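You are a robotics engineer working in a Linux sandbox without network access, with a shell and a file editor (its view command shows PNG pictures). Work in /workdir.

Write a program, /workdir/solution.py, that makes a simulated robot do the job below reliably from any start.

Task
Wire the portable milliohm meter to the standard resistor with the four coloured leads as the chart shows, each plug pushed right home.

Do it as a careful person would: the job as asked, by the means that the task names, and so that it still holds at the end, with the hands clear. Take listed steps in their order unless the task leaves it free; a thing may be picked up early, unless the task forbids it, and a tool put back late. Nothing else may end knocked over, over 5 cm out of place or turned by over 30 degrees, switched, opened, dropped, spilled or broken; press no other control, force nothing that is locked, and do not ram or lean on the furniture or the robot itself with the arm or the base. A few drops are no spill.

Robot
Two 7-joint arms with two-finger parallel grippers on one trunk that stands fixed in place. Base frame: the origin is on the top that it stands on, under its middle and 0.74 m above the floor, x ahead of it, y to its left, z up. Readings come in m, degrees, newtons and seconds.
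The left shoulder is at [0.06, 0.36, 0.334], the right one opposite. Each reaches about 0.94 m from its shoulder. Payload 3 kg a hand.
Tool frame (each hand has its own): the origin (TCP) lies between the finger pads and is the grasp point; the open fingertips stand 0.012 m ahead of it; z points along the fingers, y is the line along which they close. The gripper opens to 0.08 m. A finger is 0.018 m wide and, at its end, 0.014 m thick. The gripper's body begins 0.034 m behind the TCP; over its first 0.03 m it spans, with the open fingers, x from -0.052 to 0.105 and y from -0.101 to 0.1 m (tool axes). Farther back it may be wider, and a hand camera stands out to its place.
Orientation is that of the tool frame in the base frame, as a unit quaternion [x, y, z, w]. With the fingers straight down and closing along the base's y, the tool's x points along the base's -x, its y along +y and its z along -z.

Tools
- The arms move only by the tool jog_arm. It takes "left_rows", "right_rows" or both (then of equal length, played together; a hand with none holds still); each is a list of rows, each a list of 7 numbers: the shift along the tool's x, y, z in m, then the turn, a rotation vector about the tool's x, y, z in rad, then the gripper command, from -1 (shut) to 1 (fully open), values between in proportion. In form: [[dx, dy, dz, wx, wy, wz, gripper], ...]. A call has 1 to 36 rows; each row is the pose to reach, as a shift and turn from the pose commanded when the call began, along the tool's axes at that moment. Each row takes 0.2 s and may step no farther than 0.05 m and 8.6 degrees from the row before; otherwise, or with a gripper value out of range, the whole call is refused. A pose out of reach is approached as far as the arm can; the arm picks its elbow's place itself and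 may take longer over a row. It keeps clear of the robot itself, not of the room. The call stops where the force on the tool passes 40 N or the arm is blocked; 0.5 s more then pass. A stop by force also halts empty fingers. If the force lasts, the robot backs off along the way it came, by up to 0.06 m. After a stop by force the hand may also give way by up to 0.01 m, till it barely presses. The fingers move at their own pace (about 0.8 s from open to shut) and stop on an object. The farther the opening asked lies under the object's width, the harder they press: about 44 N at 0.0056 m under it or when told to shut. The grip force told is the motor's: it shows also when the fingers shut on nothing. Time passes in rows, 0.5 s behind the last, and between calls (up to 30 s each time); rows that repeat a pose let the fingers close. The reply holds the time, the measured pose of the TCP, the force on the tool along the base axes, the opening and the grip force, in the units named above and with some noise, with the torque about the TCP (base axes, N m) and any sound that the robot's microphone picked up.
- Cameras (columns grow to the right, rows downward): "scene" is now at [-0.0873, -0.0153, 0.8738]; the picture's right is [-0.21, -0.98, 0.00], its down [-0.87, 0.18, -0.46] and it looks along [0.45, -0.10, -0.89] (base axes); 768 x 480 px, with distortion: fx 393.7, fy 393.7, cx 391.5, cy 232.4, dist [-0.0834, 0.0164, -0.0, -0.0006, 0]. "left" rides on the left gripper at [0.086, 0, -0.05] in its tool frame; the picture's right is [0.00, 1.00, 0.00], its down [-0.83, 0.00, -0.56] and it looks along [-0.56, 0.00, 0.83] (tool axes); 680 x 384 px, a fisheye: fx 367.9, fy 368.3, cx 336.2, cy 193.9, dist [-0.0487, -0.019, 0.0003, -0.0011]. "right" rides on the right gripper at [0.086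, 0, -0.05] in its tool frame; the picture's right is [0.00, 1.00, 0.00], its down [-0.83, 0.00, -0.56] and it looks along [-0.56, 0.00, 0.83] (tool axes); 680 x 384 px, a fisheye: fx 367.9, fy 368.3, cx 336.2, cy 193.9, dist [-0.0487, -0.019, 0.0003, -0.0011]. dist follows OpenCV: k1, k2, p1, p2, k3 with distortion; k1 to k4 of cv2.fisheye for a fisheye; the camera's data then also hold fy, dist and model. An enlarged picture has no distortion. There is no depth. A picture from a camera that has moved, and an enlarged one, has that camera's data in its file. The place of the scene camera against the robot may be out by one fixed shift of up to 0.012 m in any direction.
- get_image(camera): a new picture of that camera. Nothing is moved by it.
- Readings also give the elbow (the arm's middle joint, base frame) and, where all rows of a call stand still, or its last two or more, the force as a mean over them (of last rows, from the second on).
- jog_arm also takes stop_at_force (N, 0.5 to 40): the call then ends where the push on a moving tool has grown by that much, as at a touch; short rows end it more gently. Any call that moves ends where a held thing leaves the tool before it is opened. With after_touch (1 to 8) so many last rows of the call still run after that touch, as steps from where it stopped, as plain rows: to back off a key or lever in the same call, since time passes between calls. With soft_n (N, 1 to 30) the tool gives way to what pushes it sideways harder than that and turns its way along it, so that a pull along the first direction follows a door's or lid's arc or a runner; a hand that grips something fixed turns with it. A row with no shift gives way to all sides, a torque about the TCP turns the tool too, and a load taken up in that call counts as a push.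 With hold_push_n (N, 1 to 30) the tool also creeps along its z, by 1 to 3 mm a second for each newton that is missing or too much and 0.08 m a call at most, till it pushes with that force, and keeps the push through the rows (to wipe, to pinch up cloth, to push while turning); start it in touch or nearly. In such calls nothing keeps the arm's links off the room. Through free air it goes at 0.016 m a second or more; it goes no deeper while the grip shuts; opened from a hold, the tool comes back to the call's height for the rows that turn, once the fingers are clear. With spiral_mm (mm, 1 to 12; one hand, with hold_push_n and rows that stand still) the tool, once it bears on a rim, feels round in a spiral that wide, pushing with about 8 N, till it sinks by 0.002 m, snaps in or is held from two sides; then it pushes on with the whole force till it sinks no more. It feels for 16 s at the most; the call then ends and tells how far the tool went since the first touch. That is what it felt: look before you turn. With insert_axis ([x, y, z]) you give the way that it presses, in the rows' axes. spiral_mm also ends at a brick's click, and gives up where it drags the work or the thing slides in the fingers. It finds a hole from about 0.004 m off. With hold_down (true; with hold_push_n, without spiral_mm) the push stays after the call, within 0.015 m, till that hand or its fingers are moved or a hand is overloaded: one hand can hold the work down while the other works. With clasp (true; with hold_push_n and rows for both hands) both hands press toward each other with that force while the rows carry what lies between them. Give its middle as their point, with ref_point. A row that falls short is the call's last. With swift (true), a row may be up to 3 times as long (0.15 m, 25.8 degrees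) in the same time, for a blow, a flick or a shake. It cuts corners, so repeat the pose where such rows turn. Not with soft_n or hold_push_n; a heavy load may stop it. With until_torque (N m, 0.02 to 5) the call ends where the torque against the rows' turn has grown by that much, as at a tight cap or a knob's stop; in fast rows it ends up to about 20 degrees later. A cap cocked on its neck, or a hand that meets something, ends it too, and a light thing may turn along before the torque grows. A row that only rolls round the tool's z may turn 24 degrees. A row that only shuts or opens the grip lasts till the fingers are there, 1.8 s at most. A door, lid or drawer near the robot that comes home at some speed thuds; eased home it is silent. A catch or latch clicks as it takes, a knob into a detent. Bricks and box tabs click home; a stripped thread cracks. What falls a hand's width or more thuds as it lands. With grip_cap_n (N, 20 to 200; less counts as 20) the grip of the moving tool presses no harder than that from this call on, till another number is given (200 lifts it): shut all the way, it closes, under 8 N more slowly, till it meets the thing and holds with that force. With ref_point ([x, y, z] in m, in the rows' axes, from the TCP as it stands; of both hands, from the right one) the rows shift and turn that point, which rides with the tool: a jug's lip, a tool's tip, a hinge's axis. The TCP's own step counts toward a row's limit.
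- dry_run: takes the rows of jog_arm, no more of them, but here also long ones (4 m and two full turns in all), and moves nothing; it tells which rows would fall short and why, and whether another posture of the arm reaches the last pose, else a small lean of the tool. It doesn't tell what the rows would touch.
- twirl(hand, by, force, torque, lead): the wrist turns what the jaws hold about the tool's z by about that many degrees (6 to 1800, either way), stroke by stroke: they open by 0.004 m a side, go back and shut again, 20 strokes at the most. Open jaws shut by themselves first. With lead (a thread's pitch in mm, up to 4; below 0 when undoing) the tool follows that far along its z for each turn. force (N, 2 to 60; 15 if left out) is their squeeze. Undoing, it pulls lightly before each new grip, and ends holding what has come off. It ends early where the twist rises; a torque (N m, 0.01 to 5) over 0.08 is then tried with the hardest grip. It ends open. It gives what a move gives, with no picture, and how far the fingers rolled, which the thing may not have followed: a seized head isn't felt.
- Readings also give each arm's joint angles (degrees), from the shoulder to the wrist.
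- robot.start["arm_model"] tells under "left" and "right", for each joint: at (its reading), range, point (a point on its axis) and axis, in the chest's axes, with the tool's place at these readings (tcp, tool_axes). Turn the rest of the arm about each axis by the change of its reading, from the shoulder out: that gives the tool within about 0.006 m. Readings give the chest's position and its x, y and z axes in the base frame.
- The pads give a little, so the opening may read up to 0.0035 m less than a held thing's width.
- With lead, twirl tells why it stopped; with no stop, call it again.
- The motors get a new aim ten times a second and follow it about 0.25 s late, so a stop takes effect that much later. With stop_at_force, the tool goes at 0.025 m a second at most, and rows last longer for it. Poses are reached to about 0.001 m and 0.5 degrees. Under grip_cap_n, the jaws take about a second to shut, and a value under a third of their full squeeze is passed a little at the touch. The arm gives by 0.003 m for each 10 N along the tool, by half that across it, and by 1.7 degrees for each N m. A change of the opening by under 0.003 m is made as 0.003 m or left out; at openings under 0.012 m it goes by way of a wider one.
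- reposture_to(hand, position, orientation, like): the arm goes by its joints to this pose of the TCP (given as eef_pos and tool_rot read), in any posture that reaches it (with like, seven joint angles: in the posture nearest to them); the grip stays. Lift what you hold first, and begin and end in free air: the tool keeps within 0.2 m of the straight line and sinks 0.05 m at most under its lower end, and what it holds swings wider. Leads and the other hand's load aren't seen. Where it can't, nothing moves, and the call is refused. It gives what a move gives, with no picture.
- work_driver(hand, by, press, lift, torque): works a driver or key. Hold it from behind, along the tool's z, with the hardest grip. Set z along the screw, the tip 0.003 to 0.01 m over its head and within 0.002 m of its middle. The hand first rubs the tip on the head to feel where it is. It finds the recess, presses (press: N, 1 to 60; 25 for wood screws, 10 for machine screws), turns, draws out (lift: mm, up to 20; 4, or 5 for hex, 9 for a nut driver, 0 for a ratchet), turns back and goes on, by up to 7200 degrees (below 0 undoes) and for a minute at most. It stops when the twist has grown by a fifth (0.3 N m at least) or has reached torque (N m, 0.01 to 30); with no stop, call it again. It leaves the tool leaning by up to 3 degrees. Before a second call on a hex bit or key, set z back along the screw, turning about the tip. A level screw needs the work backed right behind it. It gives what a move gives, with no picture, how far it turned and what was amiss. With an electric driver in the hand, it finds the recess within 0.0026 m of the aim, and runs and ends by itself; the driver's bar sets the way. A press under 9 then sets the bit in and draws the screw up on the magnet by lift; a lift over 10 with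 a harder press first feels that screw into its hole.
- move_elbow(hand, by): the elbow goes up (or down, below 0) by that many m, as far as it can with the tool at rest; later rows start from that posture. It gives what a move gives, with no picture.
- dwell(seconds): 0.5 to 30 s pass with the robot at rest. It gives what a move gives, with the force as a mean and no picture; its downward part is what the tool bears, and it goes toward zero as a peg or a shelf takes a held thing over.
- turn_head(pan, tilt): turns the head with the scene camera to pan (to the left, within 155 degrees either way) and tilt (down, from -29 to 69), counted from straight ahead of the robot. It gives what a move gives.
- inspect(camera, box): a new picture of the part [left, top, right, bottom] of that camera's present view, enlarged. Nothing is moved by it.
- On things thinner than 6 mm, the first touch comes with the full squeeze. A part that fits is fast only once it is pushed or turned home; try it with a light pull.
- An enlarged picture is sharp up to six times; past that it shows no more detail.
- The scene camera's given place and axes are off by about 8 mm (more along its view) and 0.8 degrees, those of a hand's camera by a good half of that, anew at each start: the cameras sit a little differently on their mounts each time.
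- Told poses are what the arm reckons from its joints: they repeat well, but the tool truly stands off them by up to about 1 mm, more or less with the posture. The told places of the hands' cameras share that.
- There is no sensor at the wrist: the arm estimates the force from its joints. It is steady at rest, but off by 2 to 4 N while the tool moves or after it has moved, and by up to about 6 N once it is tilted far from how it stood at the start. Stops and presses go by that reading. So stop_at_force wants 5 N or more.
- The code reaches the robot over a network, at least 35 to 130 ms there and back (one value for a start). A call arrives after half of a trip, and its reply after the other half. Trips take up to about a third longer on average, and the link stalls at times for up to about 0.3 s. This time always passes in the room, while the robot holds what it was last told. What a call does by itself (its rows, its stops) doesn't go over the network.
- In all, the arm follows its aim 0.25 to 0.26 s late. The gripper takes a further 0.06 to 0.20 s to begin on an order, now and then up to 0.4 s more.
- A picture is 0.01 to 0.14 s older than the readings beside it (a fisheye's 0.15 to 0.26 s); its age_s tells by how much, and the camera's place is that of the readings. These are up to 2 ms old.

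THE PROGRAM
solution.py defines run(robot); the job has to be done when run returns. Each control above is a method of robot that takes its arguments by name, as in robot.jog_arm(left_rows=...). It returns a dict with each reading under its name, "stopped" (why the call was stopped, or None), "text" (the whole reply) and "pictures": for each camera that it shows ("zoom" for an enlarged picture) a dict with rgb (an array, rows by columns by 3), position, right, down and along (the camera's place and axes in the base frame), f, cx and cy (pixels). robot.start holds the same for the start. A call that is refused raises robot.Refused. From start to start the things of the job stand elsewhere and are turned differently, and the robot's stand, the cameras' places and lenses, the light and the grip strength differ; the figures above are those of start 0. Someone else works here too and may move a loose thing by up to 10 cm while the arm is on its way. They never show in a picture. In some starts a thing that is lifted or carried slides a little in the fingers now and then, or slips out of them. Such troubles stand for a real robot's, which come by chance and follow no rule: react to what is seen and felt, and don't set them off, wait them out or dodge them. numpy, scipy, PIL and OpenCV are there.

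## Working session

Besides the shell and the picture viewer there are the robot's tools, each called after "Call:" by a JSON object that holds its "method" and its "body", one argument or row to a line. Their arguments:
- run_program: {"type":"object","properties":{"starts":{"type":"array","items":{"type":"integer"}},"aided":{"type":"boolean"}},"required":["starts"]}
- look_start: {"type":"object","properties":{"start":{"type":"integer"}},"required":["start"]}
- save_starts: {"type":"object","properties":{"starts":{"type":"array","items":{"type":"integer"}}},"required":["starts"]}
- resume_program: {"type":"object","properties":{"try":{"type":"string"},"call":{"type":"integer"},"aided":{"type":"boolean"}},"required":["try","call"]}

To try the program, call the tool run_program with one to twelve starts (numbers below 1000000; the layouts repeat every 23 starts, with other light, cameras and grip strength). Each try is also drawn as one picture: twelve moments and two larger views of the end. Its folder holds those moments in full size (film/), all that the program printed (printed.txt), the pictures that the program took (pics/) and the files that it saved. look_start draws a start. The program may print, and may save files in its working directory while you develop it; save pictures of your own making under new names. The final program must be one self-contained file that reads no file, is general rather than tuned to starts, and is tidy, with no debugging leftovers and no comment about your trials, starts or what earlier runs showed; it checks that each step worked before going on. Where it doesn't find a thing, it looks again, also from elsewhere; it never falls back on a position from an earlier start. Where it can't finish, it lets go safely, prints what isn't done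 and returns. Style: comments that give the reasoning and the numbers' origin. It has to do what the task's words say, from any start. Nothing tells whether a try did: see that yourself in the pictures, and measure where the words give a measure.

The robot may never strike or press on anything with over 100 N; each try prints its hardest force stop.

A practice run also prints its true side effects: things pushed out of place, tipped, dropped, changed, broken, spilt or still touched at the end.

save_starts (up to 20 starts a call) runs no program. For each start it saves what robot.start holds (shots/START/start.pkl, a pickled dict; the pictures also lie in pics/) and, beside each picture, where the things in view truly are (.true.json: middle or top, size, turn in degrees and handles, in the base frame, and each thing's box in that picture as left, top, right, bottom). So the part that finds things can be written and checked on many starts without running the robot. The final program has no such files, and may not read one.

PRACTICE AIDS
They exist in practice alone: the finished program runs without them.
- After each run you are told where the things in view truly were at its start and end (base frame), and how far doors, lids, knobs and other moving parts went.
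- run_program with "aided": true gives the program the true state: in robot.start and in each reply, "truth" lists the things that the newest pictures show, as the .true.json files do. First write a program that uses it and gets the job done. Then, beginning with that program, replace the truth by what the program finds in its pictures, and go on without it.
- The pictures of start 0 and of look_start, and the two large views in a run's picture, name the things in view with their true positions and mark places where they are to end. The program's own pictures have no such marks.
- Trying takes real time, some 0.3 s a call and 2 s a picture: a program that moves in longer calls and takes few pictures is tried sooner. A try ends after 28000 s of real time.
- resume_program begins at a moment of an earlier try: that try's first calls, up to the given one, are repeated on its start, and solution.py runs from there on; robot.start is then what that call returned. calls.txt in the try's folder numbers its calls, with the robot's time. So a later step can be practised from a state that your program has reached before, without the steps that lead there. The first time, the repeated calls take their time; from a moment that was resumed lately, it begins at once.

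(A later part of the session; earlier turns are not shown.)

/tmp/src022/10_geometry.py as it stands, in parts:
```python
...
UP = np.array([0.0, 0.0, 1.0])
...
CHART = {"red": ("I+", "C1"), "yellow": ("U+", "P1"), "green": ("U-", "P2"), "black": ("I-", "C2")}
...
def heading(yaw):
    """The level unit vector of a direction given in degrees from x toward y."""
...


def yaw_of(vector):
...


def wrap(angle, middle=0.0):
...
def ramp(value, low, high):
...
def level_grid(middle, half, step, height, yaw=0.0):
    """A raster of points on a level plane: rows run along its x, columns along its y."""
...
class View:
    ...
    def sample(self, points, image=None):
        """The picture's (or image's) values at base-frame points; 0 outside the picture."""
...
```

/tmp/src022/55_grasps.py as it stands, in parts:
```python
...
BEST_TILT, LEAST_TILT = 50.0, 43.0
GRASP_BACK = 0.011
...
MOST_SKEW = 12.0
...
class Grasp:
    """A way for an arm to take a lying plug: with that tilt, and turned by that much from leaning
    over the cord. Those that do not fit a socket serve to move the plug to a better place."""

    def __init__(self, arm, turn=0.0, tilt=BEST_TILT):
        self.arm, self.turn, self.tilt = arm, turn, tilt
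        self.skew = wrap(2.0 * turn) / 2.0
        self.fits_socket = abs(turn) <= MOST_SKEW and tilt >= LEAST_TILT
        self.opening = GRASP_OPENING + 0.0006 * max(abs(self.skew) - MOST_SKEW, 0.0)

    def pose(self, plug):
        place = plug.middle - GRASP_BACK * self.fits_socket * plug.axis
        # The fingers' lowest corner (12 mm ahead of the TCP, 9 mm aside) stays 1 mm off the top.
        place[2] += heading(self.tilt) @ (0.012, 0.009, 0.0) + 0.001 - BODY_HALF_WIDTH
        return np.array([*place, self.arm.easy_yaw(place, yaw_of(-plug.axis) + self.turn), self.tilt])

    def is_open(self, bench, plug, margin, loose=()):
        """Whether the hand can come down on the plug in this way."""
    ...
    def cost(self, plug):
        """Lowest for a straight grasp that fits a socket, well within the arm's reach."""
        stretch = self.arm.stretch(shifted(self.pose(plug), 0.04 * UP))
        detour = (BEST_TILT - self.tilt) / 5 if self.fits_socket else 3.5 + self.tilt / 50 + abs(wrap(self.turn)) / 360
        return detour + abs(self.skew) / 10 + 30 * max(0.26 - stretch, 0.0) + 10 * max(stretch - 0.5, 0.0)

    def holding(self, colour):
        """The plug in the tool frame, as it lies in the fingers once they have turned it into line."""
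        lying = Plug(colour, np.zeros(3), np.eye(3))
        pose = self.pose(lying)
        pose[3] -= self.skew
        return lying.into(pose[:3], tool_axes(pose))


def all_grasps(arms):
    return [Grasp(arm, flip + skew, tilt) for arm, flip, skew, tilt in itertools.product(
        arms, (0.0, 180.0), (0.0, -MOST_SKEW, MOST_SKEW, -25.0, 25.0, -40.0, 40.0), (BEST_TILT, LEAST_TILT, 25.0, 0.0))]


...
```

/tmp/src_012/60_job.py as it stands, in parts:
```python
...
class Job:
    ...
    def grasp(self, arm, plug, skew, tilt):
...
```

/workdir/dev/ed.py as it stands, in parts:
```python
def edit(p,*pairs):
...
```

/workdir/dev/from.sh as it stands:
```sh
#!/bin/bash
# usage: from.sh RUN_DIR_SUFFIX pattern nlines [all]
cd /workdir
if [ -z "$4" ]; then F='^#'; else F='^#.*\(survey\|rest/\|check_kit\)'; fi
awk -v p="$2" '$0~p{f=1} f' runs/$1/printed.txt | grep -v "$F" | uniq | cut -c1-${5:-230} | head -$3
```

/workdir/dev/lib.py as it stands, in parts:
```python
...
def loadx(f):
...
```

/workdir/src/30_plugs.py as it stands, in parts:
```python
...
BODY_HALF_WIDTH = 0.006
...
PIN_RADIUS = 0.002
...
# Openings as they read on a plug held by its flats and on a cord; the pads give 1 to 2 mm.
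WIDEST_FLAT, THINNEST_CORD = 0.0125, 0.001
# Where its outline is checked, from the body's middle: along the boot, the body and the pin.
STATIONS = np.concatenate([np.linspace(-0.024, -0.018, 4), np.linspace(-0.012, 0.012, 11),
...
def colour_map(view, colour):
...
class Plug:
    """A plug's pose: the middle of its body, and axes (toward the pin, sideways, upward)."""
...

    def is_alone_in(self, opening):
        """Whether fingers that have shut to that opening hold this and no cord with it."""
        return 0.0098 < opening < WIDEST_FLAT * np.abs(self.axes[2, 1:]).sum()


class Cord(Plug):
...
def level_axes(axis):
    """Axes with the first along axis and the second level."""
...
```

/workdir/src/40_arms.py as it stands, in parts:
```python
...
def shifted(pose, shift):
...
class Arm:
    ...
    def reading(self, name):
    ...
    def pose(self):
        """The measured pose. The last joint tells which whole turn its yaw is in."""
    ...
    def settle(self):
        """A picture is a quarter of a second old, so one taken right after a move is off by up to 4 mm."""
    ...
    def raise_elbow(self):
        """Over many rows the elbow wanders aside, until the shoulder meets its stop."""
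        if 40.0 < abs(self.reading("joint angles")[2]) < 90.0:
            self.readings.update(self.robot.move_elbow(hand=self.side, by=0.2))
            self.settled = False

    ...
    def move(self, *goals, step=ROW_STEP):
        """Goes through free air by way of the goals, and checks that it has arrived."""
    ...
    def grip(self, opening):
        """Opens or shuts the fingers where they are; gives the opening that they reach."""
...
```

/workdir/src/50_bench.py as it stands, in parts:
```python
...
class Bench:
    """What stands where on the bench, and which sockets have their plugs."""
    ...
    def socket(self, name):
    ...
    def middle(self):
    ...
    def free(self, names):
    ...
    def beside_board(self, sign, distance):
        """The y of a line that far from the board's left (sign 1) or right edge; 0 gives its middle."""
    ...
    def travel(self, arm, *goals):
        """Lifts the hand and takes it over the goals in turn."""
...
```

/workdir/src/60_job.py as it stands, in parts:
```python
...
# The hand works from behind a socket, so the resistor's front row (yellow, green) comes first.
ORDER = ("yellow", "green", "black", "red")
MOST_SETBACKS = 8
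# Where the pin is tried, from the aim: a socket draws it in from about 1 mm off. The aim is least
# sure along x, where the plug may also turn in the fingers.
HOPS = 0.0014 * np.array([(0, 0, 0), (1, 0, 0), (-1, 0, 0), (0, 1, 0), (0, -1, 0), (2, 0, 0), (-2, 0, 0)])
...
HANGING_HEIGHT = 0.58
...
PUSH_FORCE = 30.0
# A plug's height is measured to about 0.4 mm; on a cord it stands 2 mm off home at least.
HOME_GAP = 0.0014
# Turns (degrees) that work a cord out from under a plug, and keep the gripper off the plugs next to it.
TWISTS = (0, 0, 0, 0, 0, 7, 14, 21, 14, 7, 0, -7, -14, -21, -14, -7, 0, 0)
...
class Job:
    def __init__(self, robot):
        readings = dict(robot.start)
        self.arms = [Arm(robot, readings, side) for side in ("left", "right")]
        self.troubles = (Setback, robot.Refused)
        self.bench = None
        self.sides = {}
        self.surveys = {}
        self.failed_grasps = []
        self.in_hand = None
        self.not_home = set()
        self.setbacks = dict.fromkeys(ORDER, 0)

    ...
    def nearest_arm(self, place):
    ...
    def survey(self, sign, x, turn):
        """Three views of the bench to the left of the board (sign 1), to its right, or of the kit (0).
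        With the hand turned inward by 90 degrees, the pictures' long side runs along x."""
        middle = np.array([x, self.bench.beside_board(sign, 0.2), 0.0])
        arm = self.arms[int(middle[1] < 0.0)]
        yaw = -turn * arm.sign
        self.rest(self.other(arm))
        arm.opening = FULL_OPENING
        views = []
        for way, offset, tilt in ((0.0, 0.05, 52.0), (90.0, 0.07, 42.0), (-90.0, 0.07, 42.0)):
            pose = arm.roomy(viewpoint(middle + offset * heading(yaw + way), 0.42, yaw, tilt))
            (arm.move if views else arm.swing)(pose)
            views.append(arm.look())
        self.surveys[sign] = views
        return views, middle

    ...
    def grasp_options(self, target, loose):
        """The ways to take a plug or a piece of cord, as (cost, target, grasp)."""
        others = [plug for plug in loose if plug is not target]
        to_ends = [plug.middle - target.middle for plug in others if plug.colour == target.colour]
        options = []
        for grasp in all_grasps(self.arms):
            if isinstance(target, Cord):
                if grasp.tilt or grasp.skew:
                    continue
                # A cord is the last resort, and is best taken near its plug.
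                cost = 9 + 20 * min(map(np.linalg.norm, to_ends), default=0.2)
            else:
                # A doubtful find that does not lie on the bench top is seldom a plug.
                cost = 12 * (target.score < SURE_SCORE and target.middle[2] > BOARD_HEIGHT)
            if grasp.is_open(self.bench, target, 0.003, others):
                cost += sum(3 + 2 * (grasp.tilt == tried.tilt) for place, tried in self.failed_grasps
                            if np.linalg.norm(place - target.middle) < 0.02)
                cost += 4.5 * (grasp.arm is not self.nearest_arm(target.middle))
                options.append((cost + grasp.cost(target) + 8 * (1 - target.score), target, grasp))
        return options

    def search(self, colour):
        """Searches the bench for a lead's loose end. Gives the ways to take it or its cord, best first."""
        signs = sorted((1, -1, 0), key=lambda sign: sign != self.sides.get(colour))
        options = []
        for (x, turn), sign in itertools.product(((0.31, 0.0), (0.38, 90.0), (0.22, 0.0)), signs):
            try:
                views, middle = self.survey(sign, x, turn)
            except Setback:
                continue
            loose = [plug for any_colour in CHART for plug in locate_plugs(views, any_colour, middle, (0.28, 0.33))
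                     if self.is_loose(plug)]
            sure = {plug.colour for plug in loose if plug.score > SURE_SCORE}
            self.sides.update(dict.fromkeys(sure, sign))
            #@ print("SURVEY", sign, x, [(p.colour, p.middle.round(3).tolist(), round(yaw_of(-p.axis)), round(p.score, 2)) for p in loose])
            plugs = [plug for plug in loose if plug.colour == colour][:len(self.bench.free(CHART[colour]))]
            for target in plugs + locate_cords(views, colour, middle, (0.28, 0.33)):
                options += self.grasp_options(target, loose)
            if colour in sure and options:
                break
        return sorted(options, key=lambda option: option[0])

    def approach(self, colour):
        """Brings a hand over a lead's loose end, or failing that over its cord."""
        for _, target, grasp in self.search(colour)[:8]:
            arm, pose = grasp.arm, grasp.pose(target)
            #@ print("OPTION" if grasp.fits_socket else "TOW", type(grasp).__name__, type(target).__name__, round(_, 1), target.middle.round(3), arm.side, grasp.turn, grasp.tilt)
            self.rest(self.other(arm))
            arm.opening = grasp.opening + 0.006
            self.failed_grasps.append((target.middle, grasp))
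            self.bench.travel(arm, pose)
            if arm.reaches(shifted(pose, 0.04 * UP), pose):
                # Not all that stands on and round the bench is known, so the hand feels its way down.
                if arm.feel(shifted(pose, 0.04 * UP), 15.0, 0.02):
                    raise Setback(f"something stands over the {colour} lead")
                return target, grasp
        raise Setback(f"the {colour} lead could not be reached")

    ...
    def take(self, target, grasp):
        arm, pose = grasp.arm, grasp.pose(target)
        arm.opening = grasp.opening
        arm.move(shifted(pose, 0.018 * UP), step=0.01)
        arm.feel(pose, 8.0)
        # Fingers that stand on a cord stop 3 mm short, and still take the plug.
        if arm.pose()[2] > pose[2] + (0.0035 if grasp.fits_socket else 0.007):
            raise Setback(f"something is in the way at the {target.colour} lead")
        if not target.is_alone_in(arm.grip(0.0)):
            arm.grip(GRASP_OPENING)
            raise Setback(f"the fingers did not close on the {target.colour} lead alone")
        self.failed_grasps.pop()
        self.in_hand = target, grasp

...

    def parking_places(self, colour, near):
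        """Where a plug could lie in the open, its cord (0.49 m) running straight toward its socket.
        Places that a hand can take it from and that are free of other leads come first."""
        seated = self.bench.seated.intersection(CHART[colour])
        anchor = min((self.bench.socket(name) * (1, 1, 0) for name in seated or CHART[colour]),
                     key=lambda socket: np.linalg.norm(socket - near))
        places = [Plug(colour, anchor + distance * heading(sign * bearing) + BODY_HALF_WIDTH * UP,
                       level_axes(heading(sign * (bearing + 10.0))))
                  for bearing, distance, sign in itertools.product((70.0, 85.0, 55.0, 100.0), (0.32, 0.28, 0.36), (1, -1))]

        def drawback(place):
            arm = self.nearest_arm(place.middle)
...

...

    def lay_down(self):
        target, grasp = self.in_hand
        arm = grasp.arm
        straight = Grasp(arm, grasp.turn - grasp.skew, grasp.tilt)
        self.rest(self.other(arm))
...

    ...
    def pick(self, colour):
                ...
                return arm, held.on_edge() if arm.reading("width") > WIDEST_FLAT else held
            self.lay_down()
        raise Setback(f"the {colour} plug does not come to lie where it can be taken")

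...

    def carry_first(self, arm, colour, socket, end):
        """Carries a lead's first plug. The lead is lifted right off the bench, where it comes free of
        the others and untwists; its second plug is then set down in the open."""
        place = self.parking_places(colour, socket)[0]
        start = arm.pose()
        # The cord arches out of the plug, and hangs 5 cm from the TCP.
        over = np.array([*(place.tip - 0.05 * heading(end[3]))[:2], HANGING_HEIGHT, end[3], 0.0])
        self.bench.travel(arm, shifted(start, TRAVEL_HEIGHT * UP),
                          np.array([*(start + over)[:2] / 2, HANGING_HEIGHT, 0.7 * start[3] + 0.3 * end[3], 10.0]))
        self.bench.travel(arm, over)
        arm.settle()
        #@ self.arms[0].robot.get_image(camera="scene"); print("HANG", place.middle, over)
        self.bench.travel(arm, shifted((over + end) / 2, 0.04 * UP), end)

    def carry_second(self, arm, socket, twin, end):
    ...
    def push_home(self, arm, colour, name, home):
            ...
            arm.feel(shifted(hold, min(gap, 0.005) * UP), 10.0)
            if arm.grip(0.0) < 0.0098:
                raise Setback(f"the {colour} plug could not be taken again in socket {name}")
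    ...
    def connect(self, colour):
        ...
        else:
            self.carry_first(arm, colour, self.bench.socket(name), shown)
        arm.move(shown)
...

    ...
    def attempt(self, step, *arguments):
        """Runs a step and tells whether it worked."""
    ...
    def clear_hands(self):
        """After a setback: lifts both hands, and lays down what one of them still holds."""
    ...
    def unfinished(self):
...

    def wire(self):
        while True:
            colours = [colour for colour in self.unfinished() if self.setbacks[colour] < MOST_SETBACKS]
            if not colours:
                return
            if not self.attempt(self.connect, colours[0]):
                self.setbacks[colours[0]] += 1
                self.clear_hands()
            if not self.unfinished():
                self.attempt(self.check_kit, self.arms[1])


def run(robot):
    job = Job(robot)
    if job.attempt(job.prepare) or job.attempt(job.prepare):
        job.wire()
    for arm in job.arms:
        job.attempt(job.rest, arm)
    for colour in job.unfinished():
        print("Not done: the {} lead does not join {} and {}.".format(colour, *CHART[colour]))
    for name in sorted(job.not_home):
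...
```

```bash
cd /workdir && bash dev/from.sh 024_start7 "===== green" 110 "" 300 | grep -v "^SURVEY 1\|BARE" | uniq
```

```text
===== green P2 right
      T [0.394, -0.654, 0.557] 169 42 | [0.332, -0.61, 0.093] -25 3
HANG [ 0.3354 -0.6135  0.006 ] [  0.39    -0.6527   0.58   170.       0.    ]
      T [0.24, -0.35, 0.144] 170 6 | [0.267, -0.544, 0.006] -53 90
SEEN 46 s52 [ 0.  16.4] own [array([-0. , -1.5])] acr 2 
      T [0.24, -0.352, 0.096] -180 0 | [0.268, -0.544, 0.006] 22 90
SIDE 0.2 1.2 0.46 True
LEFT [ 0.3 -0.2 10. ]
      T [0.24, -0.351, 0.075] -180 0 | [0.268, -0.544, 0.006] 55 90
GAP 1.1 snap
      T [0.24, -0.351, 0.075] -179 0 | [0.268, -0.544, 0.006] 56 90
      T [0.24, -0.351, 0.075] -179 0 | [0.268, -0.544, 0.006] 57 90
SURVEY -1 0.31 [('green', [0.262, -0.538, 0.006], 130, 0.98), ('black', [0.137, -0.599, 0.006], -20, 0.78), ('black', [0.271, -0.509, 0.006], -60, 0.64)]
      T [0.24, -0.351, 0.075] -179 0 | [0.268, -0.544, 0.006] 57 90
SURVEY 0 0.31 [('green', [0.318, -0.159, 0.074], -90, 0.31), ('black', [0.269, -0.51, 0.006], -60, 0.59), ('black', [0.05, -0.001, 0.006], -100, 0.38), ('black', [0.051, 0.01, 0.006], -70, 0.35)]
      T [0.24, -0.351, 0.075] -178 0 | [0.268, -0.544, 0.006] 57 90
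SURVEY -1 0.38 [('green', [0.262, -0.538, 0.006], 130, 0.96), ('black', [0.272, -0.507, 0.006], -60, 0.91), ('black', [0.136, -0.598, 0.006], -20, 0.72)]
OPTION Grasp Plug 24.0 [ 0.318 -0.159  0.074] right 12.0 50.0
      T [0.24, -0.351, 0.075] -178 0 | [0.268, -0.544, 0.006] 57 90
Setback: the green plug is not where it was seen
      T [0.24, -0.351, 0.075] -178 0 | [0.268, -0.544, 0.006] 58 90
      T [0.24, -0.351, 0.075] -178 0 | [0.268, -0.544, 0.006] 57 90
      T [0.24, -0.351, 0.075] -178 0 | [0.268, -0.544, 0.006] 58 90
SURVEY -1 0.31 [('green', [0.263, -0.539, 0.006], 130, 0.93), ('black', [0.136, -0.598, 0.006], -20, 0.77), ('black', [0.272, -0.51, 0.006], -60, 0.53)]
      T [0.24, -0.351, 0.075] -177 0 | [0.268, -0.544, 0.006] 57 90
SURVEY 0 0.31 [('black', [0.27, -0.507, 0.006], -60, 0.7), ('black', [0.274, -0.519, 0.006], 120, 0.52)]
      T [0.24, -0.351, 0.075] -177 0 | [0.268, -0.544, 0.006] 57 90
SURVEY -1 0.38 [('green', [0.262, -0.538, 0.006], 130, 0.98), ('black', [0.271, -0.508, 0.006], -60, 0.82), ('black', [0.138, -0.599, 0.006], -20, 0.74)]
      T [0.24, -0.351, 0.075] -177 0 | [0.268, -0.544, 0.006] 57 90
      T [0.24, -0.351, 0.075] -176 0 | [0.268, -0.544, 0.006] 57 90
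SURVEY 0 0.38 [('green', [0.32, -0.18, 0.074], 90, 0.39), ('green', [0.319, -0.159, 0.074], -90, 0.34), ('black', [0.514, -0.328, 0.039], 80, 0.38), ('black', [0.323, -0.389, 0.05], -170, 0.37)]
      T [0.24, -0.351, 0.075] -176 0 | [0.268, -0.544, 0.006] 57 90
SURVEY -1 0.22 [('green', [0.263, -0.539, 0.006], 130, 0.95), ('black', [0.271, -0.507, 0.006], -60, 0.84), ('black', [0.135, -0.599, 0.006], -20, 0.74)]
      T [0.24, -0.351, 0.075] -176 0 | [0.268, -0.544, 0.006] 57 90
SURVEY 0 0.22 [('green', [0.319, -0.18, 0.074], 90, 0.34), ('green', [0.319, -0.159, 0.074], -90, 0.32), ('black', [0.269, -0.504, 0.006], -60, 0.66), ('black', [0.274, -0.516, 0.006], 120, 0.56), ('black', [0.331, -0.368, 0.074], 80, 0.4)]
Setback: the green lead could not be reached
      T [0.24, -0.351, 0.075] -175 0 | [0.268, -0.544, 0.006] 57 90
SURVEY -1 0.31 [('green', [0.263, -0.539, 0.006], 130, 0.91), ('black', [0.137, -0.599, 0.006], -20, 0.77), ('black', [0.272, -0.51, 0.006], -60, 0.53)]
      T [0.24, -0.351, 0.075] -175 0 | [0.268, -0.544, 0.006] 57 90
SURVEY 0 0.31 [('black', [0.269, -0.506, 0.006], -60, 0.67), ('black', [0.274, -0.518, 0.006], 120, 0.54)]
      T [0.24, -0.351, 0.075] -175 0 | [0.268, -0.544, 0.006] 57 90
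SURVEY -1 0.38 [('green', [0.263, -0.538, 0.006], 130, 0.96), ('black', [0.27, -0.508, 0.006], -60, 0.82), ('black', [0.137, -0.599, 0.006], -20, 0.76)]
      T [0.24, -0.351, 0.075] -174 0 | [0.268, -0.544, 0.006] 57 90
      T [0.24, -0.351, 0.075] -174 0 | [0.268, -0.544, 0.006] 56 90
SURVEY 0 0.38 [('yellow', [0.131, -0.19, 0.027], 40, 0.33), ('green', [0.32, -0.159, 0.074], -90, 0.41), ('green', [0.32, -0.18, 0.074], 90, 0.38), ('black', [0.324, -0.391, 0.047], -170, 0.36)]
      T [0.24, -0.351, 0.075] -174 0 | [0.268, -0.544, 0.006] 57 90
      T [0.24, -0.351, 0.075] -174 0 | [0.268, -0.544, 0.006] 56 90
SURVEY -1 0.22 [('green', [0.263, -0.539, 0.006], 130, 0.95), ('black', [0.271, -0.509, 0.006], -60, 0.86), ('black', [0.136, -0.599, 0.006], -20, 0.83)]
      T [0.24, -0.351, 0.075] -174 0 | [0.268, -0.544, 0.006] 57 90
      T [0.24, -0.351, 0.075] -173 0 | [0.268, -0.544, 0.006] 56 90
SURVEY 0 0.22 [('green', [0.319, -0.179, 0.074], 90, 0.32), ('black', [0.27, -0.507, 0.006], -60, 0.7), ('black', [0.332, -0.371, 0.074], 80, 0.42), ('black', [0.332, -0.361, 0.074], 90, 0.3)]
OPTION Grasp Plug 21.9 [ 0.319 -0.179  0.074] right 0.0 50.0
      T [0.24, -0.351, 0.075] -173 0 | [0.268, -0.544, 0.006] 57 90
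Setback: the green plug is not where it was seen
      T [0.24, -0.351, 0.075] -173 0 | [0.268, -0.544, 0.006] 57 90
      T [0.24, -0.351, 0.075] -173 0 | [0.268, -0.544, 0.006] 58 90
SURVEY -1 0.31 [('green', [0.263, -0.539, 0.006], 130, 0.92), ('black', [0.137, -0.599, 0.006], -20, 0.79), ('black', [0.271, -0.508, 0.006], -60, 0.66)]
      T [0.24, -0.351, 0.075] -173 0 | [0.268, -0.544, 0.006] 58 90
      T [0.24, -0.351, 0.075] -173 0 | [0.269, -0.544, 0.006] 58 90
      T [0.24, -0.351, 0.075] -172 0 | [0.269, -0.544, 0.006] 58 90
      T [0.24, -0.351, 0.075] -172 0 | [0.269, -0.544, 0.006] 59 90
SURVEY 0 0.31 [('black', [0.27, -0.506, 0.006], -60, 0.7)]
      T [0.24, -0.351, 0.075] -172 0 | [0.269, -0.544, 0.006] 59 90
SURVEY -1 0.38 [('green', [0.263, -0.538, 0.006], 130, 0.95), ('black', [0.271, -0.507, 0.006], -60, 0.78), ('black', [0.137, -0.598, 0.006], -20, 0.74)]
      T [0.24, -0.351, 0.075] -172 0 | [0.269, -0.544, 0.006] 59 90
      T [0.24, -0.351, 0.075] -172 0 | [0.269, -0.544, 0.006] 60 90
SURVEY 0 0.38 [('yellow', [0.133, -0.19, 0.031], 40, 0.32), ('green', [0.319, -0.159, 0.074], -90, 0.39), ('black', [0.325, -0.393, 0.045], -170, 0.35)]
      T [0.24, -0.351, 0.075] -172 0 | [0.269, -0.544, 0.006] 60 90
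      T [0.24, -0.351, 0.075] -171 0 | [0.269, -0.544, 0.006] 60 90
SURVEY -1 0.22 [('green', [0.263, -0.538, 0.006], 130, 0.94), ('black', [0.271, -0.508, 0.006], -60, 0.87), ('black', [0.135, -0.599, 0.006], -20, 0.76)]
OPTION Grasp Plug 27.9 [ 0.319 -0.159  0.074] right 12.0 43.0
      T [0.24, -0.351, 0.075] -171 0 | [0.269, -0.544, 0.006] 61 90
Setback: the green plug is not where it was seen
      T [0.24, -0.351, 0.075] -171 0 | [0.269, -0.544, 0.006] 61 90
      T [0.24, -0.351, 0.075] -171 0 | [0.269, -0.544, 0.006] 62 90
SURVEY -1 0.31 [('green', [0.263, -0.539, 0.006], 130, 0.92), ('black', [0.138, -0.6, 0.006], -20, 0.74), ('black', [0.271, -0.508, 0.006], -60, 0.63)]
```

```bash
cd /workdir/dev && cat > t29.py <<'E'
from lib import *
class R:
    Refused=Exception
    start={'chest position':[0,0,0.334],'arm_model':{'left':{'point':[[0.06,0.36,0]]},'right':{'point':[[0.06,-0.36,0]]}},'pictures':{'left':None,'right':None}}
job=Job(R)
for mx,my in ((0.267,-0.10),(0.317,-0.10),(0.267,0.0),(0.317,0.05)):
  job.bench=Bench({'meter':np.array([mx,my,0.]),'resistor':np.array([mx,my-0.21,0.])})
  for name,sign in (('P2',-1),('U+',1)):
    print(mx,my,name)
    a=job.bench.socket(name)*(1,1,0); arm=job.arms[sign<0]
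    for bearing in (40,55,70,85,100,115):
        line=''
        for dist in (0.26,0.30,0.34,0.38):
            p=a+dist*heading(sign*bearing)+0.006*UP
            s=''
            for dv in range(-90,91,15):
                pl=Plug('green',p,level_axes(heading(sign*(bearing+dv))))
                ok=any(Grasp(arm,t,tl).is_open(job.bench,pl,0.003) for t in (0,-12,12) for tl in (50,43))
                ok0=Grasp(arm).is_open(job.bench,pl,0.003)
                s+=('#' if ok0 else '+' if ok else '.') if dv else ('O' if ok0 else 'o' if ok else '_')
            line+='  (%.2f %.2f) %s'%(p[0],p[1],s)
        print('  %3d'%bearing,line)
E
python3 t29.py
```

```text
0.267 -0.1 P2
   40   (0.44 -0.52) ####+.o++##+.  (0.47 -0.54) ####+.o###+..  (0.50 -0.57) ####+.o###+.+  (0.53 -0.59) ####+.o+#++++
   55   (0.39 -0.56) ###+.+o######  (0.41 -0.60) ###+..o######  (0.43 -0.63) ###++.o######  (0.46 -0.66) ###++.o######
   70   (0.33 -0.59) ###...o######  (0.34 -0.63) ###+.+O######  (0.36 -0.67) ###+..o######  (0.37 -0.71) ###+..o######
   85   (0.26 -0.61) #+....o######  (0.27 -0.65) ###...O######  (0.27 -0.69) ###+.+O######  (0.27 -0.73) ###+.+o######
  100   (0.19 -0.61) ......_+#####  (0.19 -0.65) #+...._+#####  (0.18 -0.68) ##+...o######  (0.17 -0.72) ###+.+O######
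  115   (0.13 -0.59) ......_.+####  (0.11 -0.62) ......_.+####  (0.10 -0.66) #....._+#####  (0.08 -0.69) ##+...o######
0.267 -0.1 U+
   40   (0.43 0.09) +..+++o+.....  (0.46 0.12) +.++#+o+.....  (0.49 0.14) +...+._......  (0.52 0.17) ++.+#+_......
   55   (0.38 0.14) .+##++o++#+++  (0.40 0.17) .++###o+++++.  (0.43 0.20) +.+###O++.+..  (0.45 0.23) +.+###O#++...
   70   (0.32 0.17) .+###+o+++###  (0.33 0.20) ..+###O####+#  (0.35 0.24) ...+##O####+#  (0.36 0.28) ...+##O######
   85   (0.25 0.18) ....++o++####  (0.26 0.22) ...+##O######  (0.26 0.26) ....+#O######  (0.27 0.30) .....+O######
  100   (0.19 0.18) .....+o++####  (0.18 0.22) .....#O######  (0.17 0.26) .....+O######  (0.17 0.30) ......O######
  115   (0.12 0.16) .....+o+####+  (0.11 0.19) .....+O####+.  (0.09 0.23) .....+O##+...  (0.07 0.27) ......_......
0.317 -0.1 P2
   40   (0.49 -0.52) ###++.o++##+.  (0.52 -0.54) ###++.o###+..  (0.55 -0.57) ###++.o###+.+  (0.58 -0.59) ###++.o##++++
   55   (0.44 -0.56) ###+.+o######  (0.46 -0.60) ###+..o######  (0.48 -0.63) ###+..o######  (0.51 -0.66) ###+..o######
   70   (0.38 -0.59) ###+.+O######  (0.39 -0.63) ###+.+O######  (0.41 -0.67) ###+.+O######  (0.42 -0.71) ###+.+o######
   85   (0.31 -0.61) ##+..+O######  (0.32 -0.65) ##++.+O######  (0.32 -0.69) ###+.+O######  (0.32 -0.73) ###+.+O######
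  100   (0.24 -0.61) +.....o######  (0.24 -0.65) #+...+O######  (0.23 -0.68) ##+..+O######  (0.22 -0.72) ###+.+O######
  115   (0.18 -0.59) ......_+#####  (0.16 -0.62) ......_+#####  (0.15 -0.66) +.....o######  (0.13 -0.69) ##+...O######
0.317 -0.1 U+
   40   (0.48 0.09) +..+++o+.....  (0.51 0.12) +..+#+o+.....  (0.54 0.14) +....._......  (0.57 0.17) #+.+#+_......
   55   (0.43 0.14) .+##++o++#+++  (0.45 0.17) ..+###o+++++.  (0.48 0.20) +.+###O++.+..  (0.50 0.23) +.++##O#++...
   70   (0.37 0.17) .####+o+++###  (0.38 0.20) .+####O####+#  (0.40 0.24) ..####O####+#  (0.41 0.28) ..+###O######
   85   (0.30 0.18) .+##++o++####  (0.31 0.22) ..+###O######  (0.31 0.26) ...+##O######  (0.32 0.30) ....+#O######
  100   (0.24 0.18) ....#+o++####  (0.23 0.22) ....+#O######  (0.22 0.26) ...+##O######  (0.22 0.30) .....#O######
  115   (0.17 0.16) ....++o+#####  (0.16 0.19) ....+#O######  (0.14 0.23) ....+#O####+.  (0.12 0.27) .....#O##+...
0.267 0.0 P2
   40   (0.44 -0.42) ###+.+o++##+.  (0.47 -0.44) ###+.+O###+..  (0.50 -0.47) ###+.+o###+.+  (0.53 -0.49) ###+..o##++++
   55   (0.39 -0.46) ##+..+o######  (0.41 -0.50) ###+.+O######  (0.43 -0.53) ###+.+O######  (0.46 -0.56) ###+.+O######
   70   (0.33 -0.49) +....._######  (0.34 -0.53) ##....O######  (0.36 -0.57) ##+..+O######  (0.37 -0.61) ###+.+O######
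   85   (0.26 -0.51) ......_+#####  (0.27 -0.55) ......_+#####  (0.27 -0.59) #....._######  (0.27 -0.63) ##+...O######
  100   (0.19 -0.51) ......_.+####  (0.19 -0.55) ......_.+####  (0.18 -0.58) ......_.+####  (0.17 -0.62) +....._.#####
  115   (0.13 -0.49) ......_...+##  (0.11 -0.52) ......_...+##  (0.10 -0.56) ......_..+###  (0.08 -0.59) ......_..+###
0.267 0.0 U+
   40   (0.43 0.19) #+.+++o+.....  (0.46 0.22) #+.+#+o+.....  (0.49 0.24) #+...._......  (0.52 0.27) #+...._......
   55   (0.38 0.24) ...+++o++#+++  (0.40 0.27) +..+##o+++++.  (0.43 0.30) #+.+##O++.+..  (0.45 0.33) #+.+##O#++...
   70   (0.32 0.27) ....++o+++###  (0.33 0.30) .....#O####+#  (0.35 0.34) .....+O####+#  (0.36 0.38) .....+O######
   85   (0.25 0.28) .....+o++####  (0.26 0.32) .....+O######  (0.26 0.36) ......o######  (0.27 0.40) ......_######
  100   (0.19 0.28) ......o++####  (0.18 0.32) ......o######  (0.17 0.36) ......_..+###  (0.17 0.40) ......_...+##
  115   (0.12 0.26) ......_.##+..  (0.11 0.29) ......_......  (0.09 0.33) ......_......  (0.07 0.37) ......_......
0.317 0.05 P2
   40   (0.49 -0.37) ##+..+o++##+.  (0.52 -0.39) ##+..+O###+..  (0.55 -0.42) ##++.+O###+.+  (0.58 -0.44) ###+.+O##++++
   55   (0.44 -0.41) ##+.+#o######  (0.46 -0.45) ##+.+#O######  (0.48 -0.48) ##+..+O######  (0.51 -0.51) ##+..+O######
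   70   (0.38 -0.44) +...+#O######  (0.39 -0.48) #+..+#O######  (0.41 -0.52) ##+.+#O######  (0.42 -0.56) ##+.+#O######
   85   (0.31 -0.46) ......o######  (0.32 -0.50) ......o######  (0.32 -0.54) +.....O######  (0.32 -0.58) #+...+O######
  100   (0.24 -0.46) ......_+#####  (0.24 -0.50) ......_+#####  (0.23 -0.53) ......_+#####  (0.22 -0.57) ......_+#####
  115   (0.18 -0.44) ......_.+####  (0.16 -0.47) ......_..####  (0.15 -0.51) ......_..+###  (0.13 -0.54) ......_..+###
0.317 0.05 U+
   40   (0.48 0.24) #+.+++o+.....  (0.51 0.27) #+..++o+.....  (0.54 0.29) #++..._......  (0.57 0.32) ##+..._......
   55   (0.43 0.29) ++.+++o++#+++  (0.45 0.32) #+.+##o+++++.  (0.48 0.35) #+.+##O++.+..  (0.50 0.38) #+..+#O#++...
   70   (0.37 0.32) ....++o+++###  (0.38 0.35) ...+##O####+#  (0.40 0.39) +...##O####+#  (0.41 0.43) #...##O######
   85   (0.30 0.33) .....+o++####  (0.31 0.37) .....+O######  (0.31 0.41) ......O######  (0.32 0.45) ......o######
  100   (0.24 0.33) ......o++####  (0.23 0.37) ......o######  (0.22 0.41) ......_+#####  (0.22 0.45) ......_.#####
  115   (0.17 0.31) ......_.#####  (0.16 0.34) ......_......  (0.14 0.38) ......_......  (0.12 0.42) ......_......
```

```bash
cd /workdir/dev && cp -r ../src /tmp/src024 && cat ed.py && cat > /tmp/e.py <<'E'
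from ed import edit
edit('40_arms.py',
('''        if 40.0 < abs(self.reading("joint angles")[2]) < 90.0:
''','''        if abs((self.reading("elbow") - self.base) @ heading(self.bearing(self.pose()) + 90.0)) > 0.17:
'''))
edit('55_grasps.py',
('''    """A way for an arm to take a lying plug: with that tilt, and turned by that much from leaning
    over the cord. Those that do not fit a socket serve to move the plug to a better place."""

    def __init__(self, arm, turn=0.0, tilt=BEST_TILT):
        self.arm, self.turn, self.tilt = arm, turn, tilt
        self.skew = wrap(2.0 * turn) / 2.0
        self.fits_socket = abs(turn) <= MOST_SKEW and tilt >= LEAST_TILT
''','''    """A way for an arm to take a lying plug: with that tilt, turned by that much from leaning over
    the cord, and that far off the body toward the pin. Those that do not fit a socket serve to
    move the plug to a better place."""

    def __init__(self, arm, turn=0.0, tilt=BEST_TILT, off_body=0.0):
        self.arm, self.turn, self.tilt, self.off_body = arm, turn, tilt, off_body
        self.skew = wrap(2.0 * turn) / 2.0
        self.fits_socket = abs(turn) <= MOST_SKEW and tilt >= LEAST_TILT and not off_body
'''),
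('''plug.middle - GRASP_BACK * self.fits_socket * plug.axis''','''plug.middle + (self.off_body - GRASP_BACK * self.fits_socket) * plug.axis'''),
('''        detour = (BEST_TILT - self.tilt) / 5 if self.fits_socket else 3.5 + self.tilt / 50 + abs(wrap(self.turn)) / 360
''','''        if self.fits_socket:
            detour = (BEST_TILT - self.tilt) / 5
        else:
            detour = 3.5 + self.tilt / 50 + abs(wrap(self.turn)) / 360 + 100 * abs(self.off_body)
'''),
('''    def holding(self, colour):
''','''    def has_caught(self, target, opening):
        """Whether fingers that have shut to that opening hold the target and no cord with it."""
        if isinstance(target, Cord):
            return THINNEST_CORD < opening < THICKEST_CORD
        widest = WIDEST_FLAT * np.abs(target.axes[2, 1:]).sum()
        return (THINNEST_CORD if self.off_body else NARROWEST_FLAT) < opening < widest

    def holding(self, colour):
'''),
('''    return [Grasp(arm, flip + skew, tilt) for arm, flip, skew, tilt in itertools.product(
        arms, (0.0, 180.0), (0.0, -MOST_SKEW, MOST_SKEW, -25.0, 25.0, -40.0, 40.0), (BEST_TILT, LEAST_TILT, 25.0, 0.0))]
''','''    turns = np.add.outer((0.0, 180.0), (0.0, -MOST_SKEW, MOST_SKEW, -25.0, 25.0, -40.0, 40.0)).ravel()
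    # Where no finger gets beside the body, the pin or the cord just behind the boot may be free.
    return [Grasp(*choice) for choice in itertools.product(
        arms, turns, (BEST_TILT, LEAST_TILT, 25.0, 0.0), (0.0, 0.026, -0.034))]
'''))
edit('30_plugs.py',
('''WIDEST_FLAT, THINNEST_CORD = 0.0125, 0.001
''','''NARROWEST_FLAT, WIDEST_FLAT = 0.0098, 0.0125
THINNEST_CORD, THICKEST_CORD = 0.001, 0.005
'''),
('''
    def is_alone_in(self, opening):
        """Whether fingers that have shut to that opening hold this and no cord with it."""
        return 0.0098 < opening < WIDEST_FLAT * np.abs(self.axes[2, 1:]).sum()
''',''),
('''
    def is_alone_in(self, opening):
        return THINNEST_CORD < opening < 0.005
''',''))
edit('60_job.py',
('''# A plug's height is measured to about 0.4 mm; on a cord it stands 2 mm off home at least.
HOME_GAP = 0.0014
''','''# A plug's height is measured to about 0.3 mm; on a cord it stands 2 mm off home at least.
HOME_GAP = 0.0011
'''),
('''        self.failed_grasps = []
''','''        self.failed_grasps = []
        self.awkward_places = []
'''),
('''        self.surveys[sign] = views
''',''),
('''            if isinstance(target, Cord):
                if grasp.tilt or grasp.skew:
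                    continue
                # A cord is the last resort, and is best taken near its plug.
                cost = 9 + 20 * min(map(np.linalg.norm, to_ends), default=0.2)
''','''            if isinstance(target, Cord):
                if grasp.fits_socket or grasp.off_body:
                    continue
                # A cord is the last resort. It is best taken near its plug, with the whole fingertips.
                cost = 9 + 20 * min(map(np.linalg.norm, to_ends), default=0.2) + grasp.tilt / 10
'''),
('''        options = []
        for (x, turn), sign in itertools.product(((0.31, 0.0), (0.38, 90.0), (0.22, 0.0)), signs):
            try:
''','''        options, sure = [], set()
        for (x, turn), sign in itertools.product(((0.31, 0.0), (0.38, 90.0), (0.22, 0.0)), signs):
            if colour in sure and sign != self.sides[colour]:
                continue
            try:
'''),
('''            sure = {plug.colour''','''            self.surveys[sign] = views, loose
            sure = {plug.colour'''),
('''type(grasp).__name__, type(target).__name__, round(_, 1), target.middle.round(3), arm.side, grasp.turn, grasp.tilt)''','''type(target).__name__, round(_, 1), target.middle.round(3), arm.side, grasp.turn, grasp.tilt, grasp.off_body)'''),
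('''if not target.is_alone_in(arm.grip(0.0)):''','''if not grasp.has_caught(target, arm.grip(0.0)):'''),
('''arm.grip(0.0) < 0.0098''','''arm.grip(0.0) < NARROWEST_FLAT'''),
(('''    def parking_places(''','''    def lay_down('''),'''    def drawback(self, place):
        """How badly a plug would lie there: out of the hand's reach, by other leads or off the bare bench."""
        arm = self.nearest_arm(place.middle)
        views, loose = self.surveys.get(arm.sign, ((), ()))
        patch = level_grid(place.middle, (0.06, 0.04), 0.002, PIN_RADIUS, yaw_of(place.axis))
        bare = max((view.sample(patch, np.maximum(colour_map(view, "blue"), colour_map(view, place.colour))).mean()
                    for view in views), default=0.0)
        shunned = self.awkward_places + [plug.middle for plug in loose if plug.colour != place.colour]
        crowding = sum(ramp(np.linalg.norm(other - place.middle), 0.12, 0.03) for other in shunned)
        # Once it is let go, the cord may turn the plug by up to 40 degrees.
        blocked = sum(not Grasp(arm, turn).is_open(self.bench, place, 0.02) for turn in range(-40, 41, 20))
        return blocked + 3 * crowding + 20 * (1 - bare)

    def parking_places(self, colour, near):
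        """Where a plug could lie in the open, best first, within its cord's length (0.49 m) of its socket.
        The slack is to bulge away from the robot: a pin that points away from the shoulder is out of reach."""
        seated = self.bench.seated.intersection(CHART[colour])
        anchor = min((self.bench.socket(name) * (1, 1, 0) for name in seated or CHART[colour]),
                     key=lambda socket: np.linalg.norm(socket - near))
        places = [Plug(colour, anchor + distance * heading(sign * bearing) + BODY_HALF_WIDTH * UP,
                       level_axes(heading(sign * (bearing + 35.0))))
                  for bearing in (70, 55, 85, 100) for distance in (0.35, 0.31, 0.38) for sign in (1, -1)]
        return sorted(places, key=lambda place: self.drawback(place) + 5 * np.linalg.norm(place.middle - near))

'''),
('''Grasp(arm, grasp.turn - grasp.skew, grasp.tilt)''','''Grasp(arm, grasp.turn - grasp.skew, grasp.tilt, grasp.off_body)'''),
('''            self.lay_down()
        raise''','''            self.awkward_places.append(target.middle)
            self.lay_down()
        raise'''),
('''    def carry_first(self, arm, colour, socket, end):''','''    def carry_first(self, arm, colour, end):'''),
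('''        place = self.parking_places(colour, socket)[0]
        start = arm.pose()
        # The cord arches out of the plug, and hangs 5 cm from the TCP.
        over = np.array([*(place.tip - 0.05 * heading(end[3]))[:2], HANGING_HEIGHT, end[3], 0.0])
''','''        start = arm.pose()
        place = self.parking_places(colour, start[:3])[0]
        # The cord arches out of the plug, and hangs 8 cm from the TCP.
        over = np.array([*(place.tip - 0.08 * heading(end[3]))[:2], HANGING_HEIGHT, end[3], 0.0])
'''),
('''        arm.settle()
        #@ self.arms[0].robot.get_image(camera="scene"); print("HANG", place.middle, over)
        self.bench.travel(arm, shifted((over + end) / 2, 0.04 * UP), end)
''','''        # Touching down stops the plug's swing; the cord is then paid out the way it is to lie.
        arm.move(shifted(over, -0.11 * UP), step=0.02)
        #@ self.arms[0].robot.get_image(camera="scene"); print("HANG", place.middle, round(yaw_of(-place.axis)), over, round(self.drawback(place), 1))
        self.bench.travel(arm, shifted(over, -0.22 * place.axis - 0.2 * UP), end)
'''),
('''self.carry_first(arm, colour, self.bench.socket(name), shown)''','''self.carry_first(arm, colour, shown)'''),
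(('''    def wire(self):''','''def run(robot)'''),'''    def wire(self):
        in_a_row = dict.fromkeys(ORDER, 0)
        while True:
            colours = [colour for colour in self.unfinished() if self.setbacks[colour] < MOST_SETBACKS]
            if not colours:
                return
            # A lead that gives trouble thrice waits for the next, which may be what lies in its way.
            colour = min(colours, key=lambda colour: (len(self.bench.free(IN_FRONT.get(colour, ()))),
                                                      in_a_row[colour] // 3))
            if self.attempt(self.connect, colour):
                in_a_row = dict.fromkeys(ORDER, 0)
            else:
                in_a_row[colour] += 1
                self.setbacks[colour] += 1
                self.clear_hands()
            if not self.unfinished():
                self.attempt(self.check_kit, self.arms[1])


'''),
('''ORDER = ("yellow", "green", "black", "red")
MOST_SETBACKS = 8
''','''ORDER = ("yellow", "green", "black", "red")
IN_FRONT = {"black": ["P2"], "red": ["P1"]}
MOST_SETBACKS = 10
'''))
E
PYTHONPATH=. python3 /tmp/e.py && cd .. && cat /tmp/exp_two.py && bash dev/mk.sh && grep -n "def wire" -A28 src/60_job.py
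```

```text
def edit(p,*pairs):
    p='/workdir/src/'+p; s=open(p).read()
    for a,b in pairs:
        if isinstance(a,tuple):
            i=s.index(a[0]); j=s.index(a[1],i) if a[1] else len(s); s=s[:i]+b+s[j:]
        else:
            assert s.count(a)==1,(p,a,s.count(a)); s=s.replace(a,b)
    open(p,'w').write(s)
ORDER = ("yellow", "green")
1533 solution.py
498:    def wire(self):
499-        in_a_row = dict.fromkeys(ORDER, 0)
500-        while True:
501-            colours = [colour for colour in self.unfinished() if self.setbacks[colour] < MOST_SETBACKS]
502-            if not colours:
503-                return
504-            # A lead that gives trouble thrice waits for the next, which may be what lies in its way.
505-            colour = min(colours, key=lambda colour: (len(self.bench.free(IN_FRONT.get(colour, ()))),
506-                                                      in_a_row[colour] // 3))
507-            if self.attempt(self.connect, colour):
508-                in_a_row = dict.fromkeys(ORDER, 0)
509-            else:
510-                in_a_row[colour] += 1
511-                self.setbacks[colour] += 1
512-                self.clear_hands()
513-            if not self.unfinished():
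514-                self.attempt(self.check_kit, self.arms[1])
515-
516-
517-def run(robot):
518-    job = Job(robot)
519-    if job.attempt(job.prepare) or job.attempt(job.prepare):
520-        job.wire()
521-    for arm in job.arms:
522-        job.attempt(job.rest, arm)
523-    for colour in job.unfinished():
524-        print("Not done: the {} lead does not join {} and {}.".format(colour, *CHART[colour]))
525-    for name in sorted(job.not_home):
526-        print(f"Not done: the plug in socket {name} was not seen to be right home.")
```

```bash
cd /workdir/dev && cat > t30.py <<'E'
from lib import *
class R:
    Refused=Exception
    start={'chest position':[0,0,0.334],'arm_model':{'left':{'point':[[0.06,0.36,0]]},'right':{'point':[[0.06,-0.36,0]]}},'pictures':{'left':None,'right':None}}
def surveys(run):
    pics=[];colour=None;out=[]
    for l in open(run+'/printed.txt'):
        if 'survey/get_' in l: pics.append(run+'/'+l.split()[-1]+'.png')
        if l.startswith('SURVEY'): out.append((int(l.split()[1]),float(l.split()[2]),pics[-3:]))
    return out
for run in sorted(glob.glob(sys.argv[1])):
    S=surveys(run)
    for sign,colour,k in ((1,'yellow',0),(-1,'green',0),(-1,'green',1)):
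        s=[s for s in S if s[0]==sign][k]
        ds=[loadx(f) for f in s[2]]
        job=Job(R); job.bench=Bench(ds[0]['bench']['panels']); job.bench.seated=ds[0]['bench']['seated']; job.sides[colour]=sign
        job.survey=lambda sg,x,t:([d['view'] for d in ds],np.array([s[1],job.bench.beside_board(sign,0.2),0]))
        t=time.time(); o=job.search(colour); t1=time.time()
        print(run[8:],colour,k,'%.1fs'%(t1-t),len(o),[(round(c,1),type(t).__name__,t.middle.round(2)[:2].tolist(),g.arm.side[0],float(g.turn),g.tilt,g.off_body) for c,t,g in o[:3]])
        if o:
            p=job.parking_places(colour,o[0][1].middle)
            print('    %.1fs'%(time.time()-t1),[(q.middle.round(2)[:2].tolist(),round(yaw_of(-q.axis)),round(float(job.drawback(q)),1)) for q in p[:4]])
E
python3 t30.py '../runs/024*'
```

```text
024_start11 yellow 0 0.9s 406 [(np.float64(1.0), 'Plug', [0.21, 0.48], 'l', 0.0, 50.0, 0.0), (np.float64(1.0), 'Plug', [0.23, 0.44], 'l', 0.0, 50.0, 0.0), (np.float64(2.2), 'Plug', [0.21, 0.48], 'l', -12.0, 50.0, 0.0)]
    0.1s [([0.23, 0.38], -45, 2.7), ([0.22, 0.42], -45, 3.0), ([0.22, 0.45], -45, 3.8), ([0.31, 0.45], -60, 3.5)]
024_start11 green 0 1.2s 601 [(np.float64(0.7), 'Plug', [0.25, -0.55], 'r', 0.0, 50.0, 0.0), (np.float64(1.1), 'Plug', [0.26, -0.6], 'r', 0.0, 50.0, 0.0), (np.float64(1.9), 'Plug', [0.25, -0.55], 'r', -12.0, 50.0, 0.0)]
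    0.1s [([0.32, -0.55], 60, 0.6), ([0.32, -0.58], 60, 0.8), ([0.39, -0.49], 75, 0.4), ([0.41, -0.53], 75, 0.4)]
024_start11 green 1 0.4s 17 [(np.float64(6.4), 'Plug', [0.26, -0.35], 'r', 180.0, 50.0, 0.0), (np.float64(7.0), 'Plug', [0.26, -0.35], 'r', 192.0, 50.0, 0.0), (np.float64(7.5), 'Plug', [0.26, -0.35], 'r', 192.0, 43.0, 0.0)]
    0.1s [([0.39, -0.49], 75, 0.0), ([0.32, -0.55], 60, 0.1), ([0.41, -0.53], 75, 0.0), ([0.32, -0.58], 60, 0.1)]
024_start21 yellow 0 0.7s 166 [(np.float64(1.9), 'Plug', [0.1, 0.2], 'l', 0.0, 50.0, 0.0), (np.float64(2.6), 'Plug', [0.1, 0.2], 'l', -12.0, 50.0, 0.0), (np.float64(4.8), 'Plug', [0.1, 0.2], 'l', -12.0, 43.0, 0.0)]
    0.1s [([0.35, 0.25], -75, 2.6), ([0.27, 0.3], -60, 3.0), ([0.34, 0.21], -75, 3.4), ([0.36, 0.28], -75, 3.4)]
024_start21 green 0 1.0s 363 [(np.float64(1.3), 'Plug', [0.09, -0.66], 'r', 0.0, 50.0, 0.0), (np.float64(1.9), 'Plug', [0.07, -0.63], 'r', 0.0, 50.0, 0.0), (np.float64(2.4), 'Plug', [0.07, -0.63], 'r', -12.0, 50.0, 0.0)]
    0.1s [([0.17, -0.72], 45, 1.0), ([0.27, -0.66], 60, 0.9), ([0.18, -0.69], 45, 1.4), ([0.27, -0.7], 60, 1.0)]
024_start21 green 1 0.5s 72 [(np.float64(6.6), 'Plug', [0.22, -0.57], 'r', 180.0, 25.0, 0.0), (np.float64(6.9), 'Plug', [0.22, -0.57], 'r', 180.0, 43.0, 0.0), (np.float64(7.1), 'Plug', [0.22, -0.57], 'r', 180.0, 50.0, 0.0)]
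    0.1s [([0.27, -0.66], 60, 0.0), ([0.18, -0.69], 45, 1.0), ([0.27, -0.7], 60, 1.0), ([0.35, -0.64], 75, 1.0)]
024_start7 yellow 0 0.8s 383 [(np.float64(2.1), 'Plug', [0.29, 0.27], 'l', 0.0, 50.0, 0.0), (np.float64(2.5), 'Plug', [0.27, 0.3], 'l', 0.0, 50.0, 0.0), (np.float64(3.3), 'Plug', [0.29, 0.27], 'l', -12.0, 50.0, 0.0)]
    0.1s [([0.17, 0.27], -45, 3.3), ([0.17, 0.3], -45, 3.3), ([0.36, 0.28], -75, 4.0), ([0.27, 0.3], -60, 4.2)]
024_start7 green 0 1.2s 660 [(np.float64(0.4), 'Plug', [0.15, -0.63], 'r', 0.0, 50.0, 0.0), (np.float64(1.6), 'Plug', [0.15, -0.63], 'r', -12.0, 50.0, 0.0), (np.float64(1.6), 'Plug', [0.15, -0.63], 'r', 12.0, 50.0, 0.0)]
    0.1s [([0.27, -0.66], 60, 0.2), ([0.18, -0.7], 45, 1.1), ([0.17, -0.72], 45, 1.0), ([0.27, -0.7], 60, 1.1)]
024_start7 green 1 0.5s 23 [(np.float64(7.2), 'Plug', [0.26, -0.54], 'r', 180.0, 25.0, 0.026), (np.float64(7.6), 'Plug', [0.26, -0.54], 'r', 180.0, 43.0, 0.026), (np.float64(7.7), 'Plug', [0.26, -0.54], 'r', 180.0, 50.0, 0.026)]
    0.1s [([0.27, -0.66], 60, 0.0), ([0.35, -0.64], 75, 1.1), ([0.27, -0.7], 60, 1.0), ([0.42, -0.6], 90, 1.0)]
024_start8 yellow 0 0.7s 152 [(np.float64(2.6), 'Plug', [0.22, 0.42], 'l', 0.0, 50.0, 0.0), (np.float64(3.2), 'Plug', [0.19, 0.39], 'l', 0.0, 50.0, 0.0), (np.float64(4.1), 'Plug', [0.19, 0.39], 'l', 12.0, 50.0, 0.0)]
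    0.1s [([0.22, 0.45], -45, 3.5), ([0.41, 0.43], -75, 4.2), ([0.22, 0.42], -45, 6.0), ([0.4, 0.4], -75, 5.3)]
024_start8 green 0 1.3s 647 [(np.float64(2.3), 'Plug', [0.26, -0.56], 'r', 0.0, 50.0, 0.0), (np.float64(3.4), 'Plug', [0.24, -0.52], 'r', -12.0, 50.0, 0.0), (np.float64(3.5), 'Plug', [0.26, -0.56], 'r', -12.0, 50.0, 0.0)]
    0.1s [([0.32, -0.58], 60, 0.0), ([0.41, -0.53], 75, 0.0), ([0.42, -0.56], 75, 0.1), ([0.32, -0.55], 60, 0.7)]
024_start8 green 1 0.5s 13 [(np.float64(9.4), 'Plug', [0.24, -0.42], 'r', 180.0, 50.0, 0.026), (np.float64(9.9), 'Plug', [0.24, -0.42], 'r', 180.0, 43.0, 0.026), (np.float64(10.4), 'Plug', [0.24, -0.42], 'r', 192.0, 50.0, 0.026)]
    0.1s [([0.32, -0.58], 60, 0.0), ([0.41, -0.53], 75, 0.0), ([0.47, -0.45], 90, 0.0), ([0.39, -0.49], 75, 0.3)]
```

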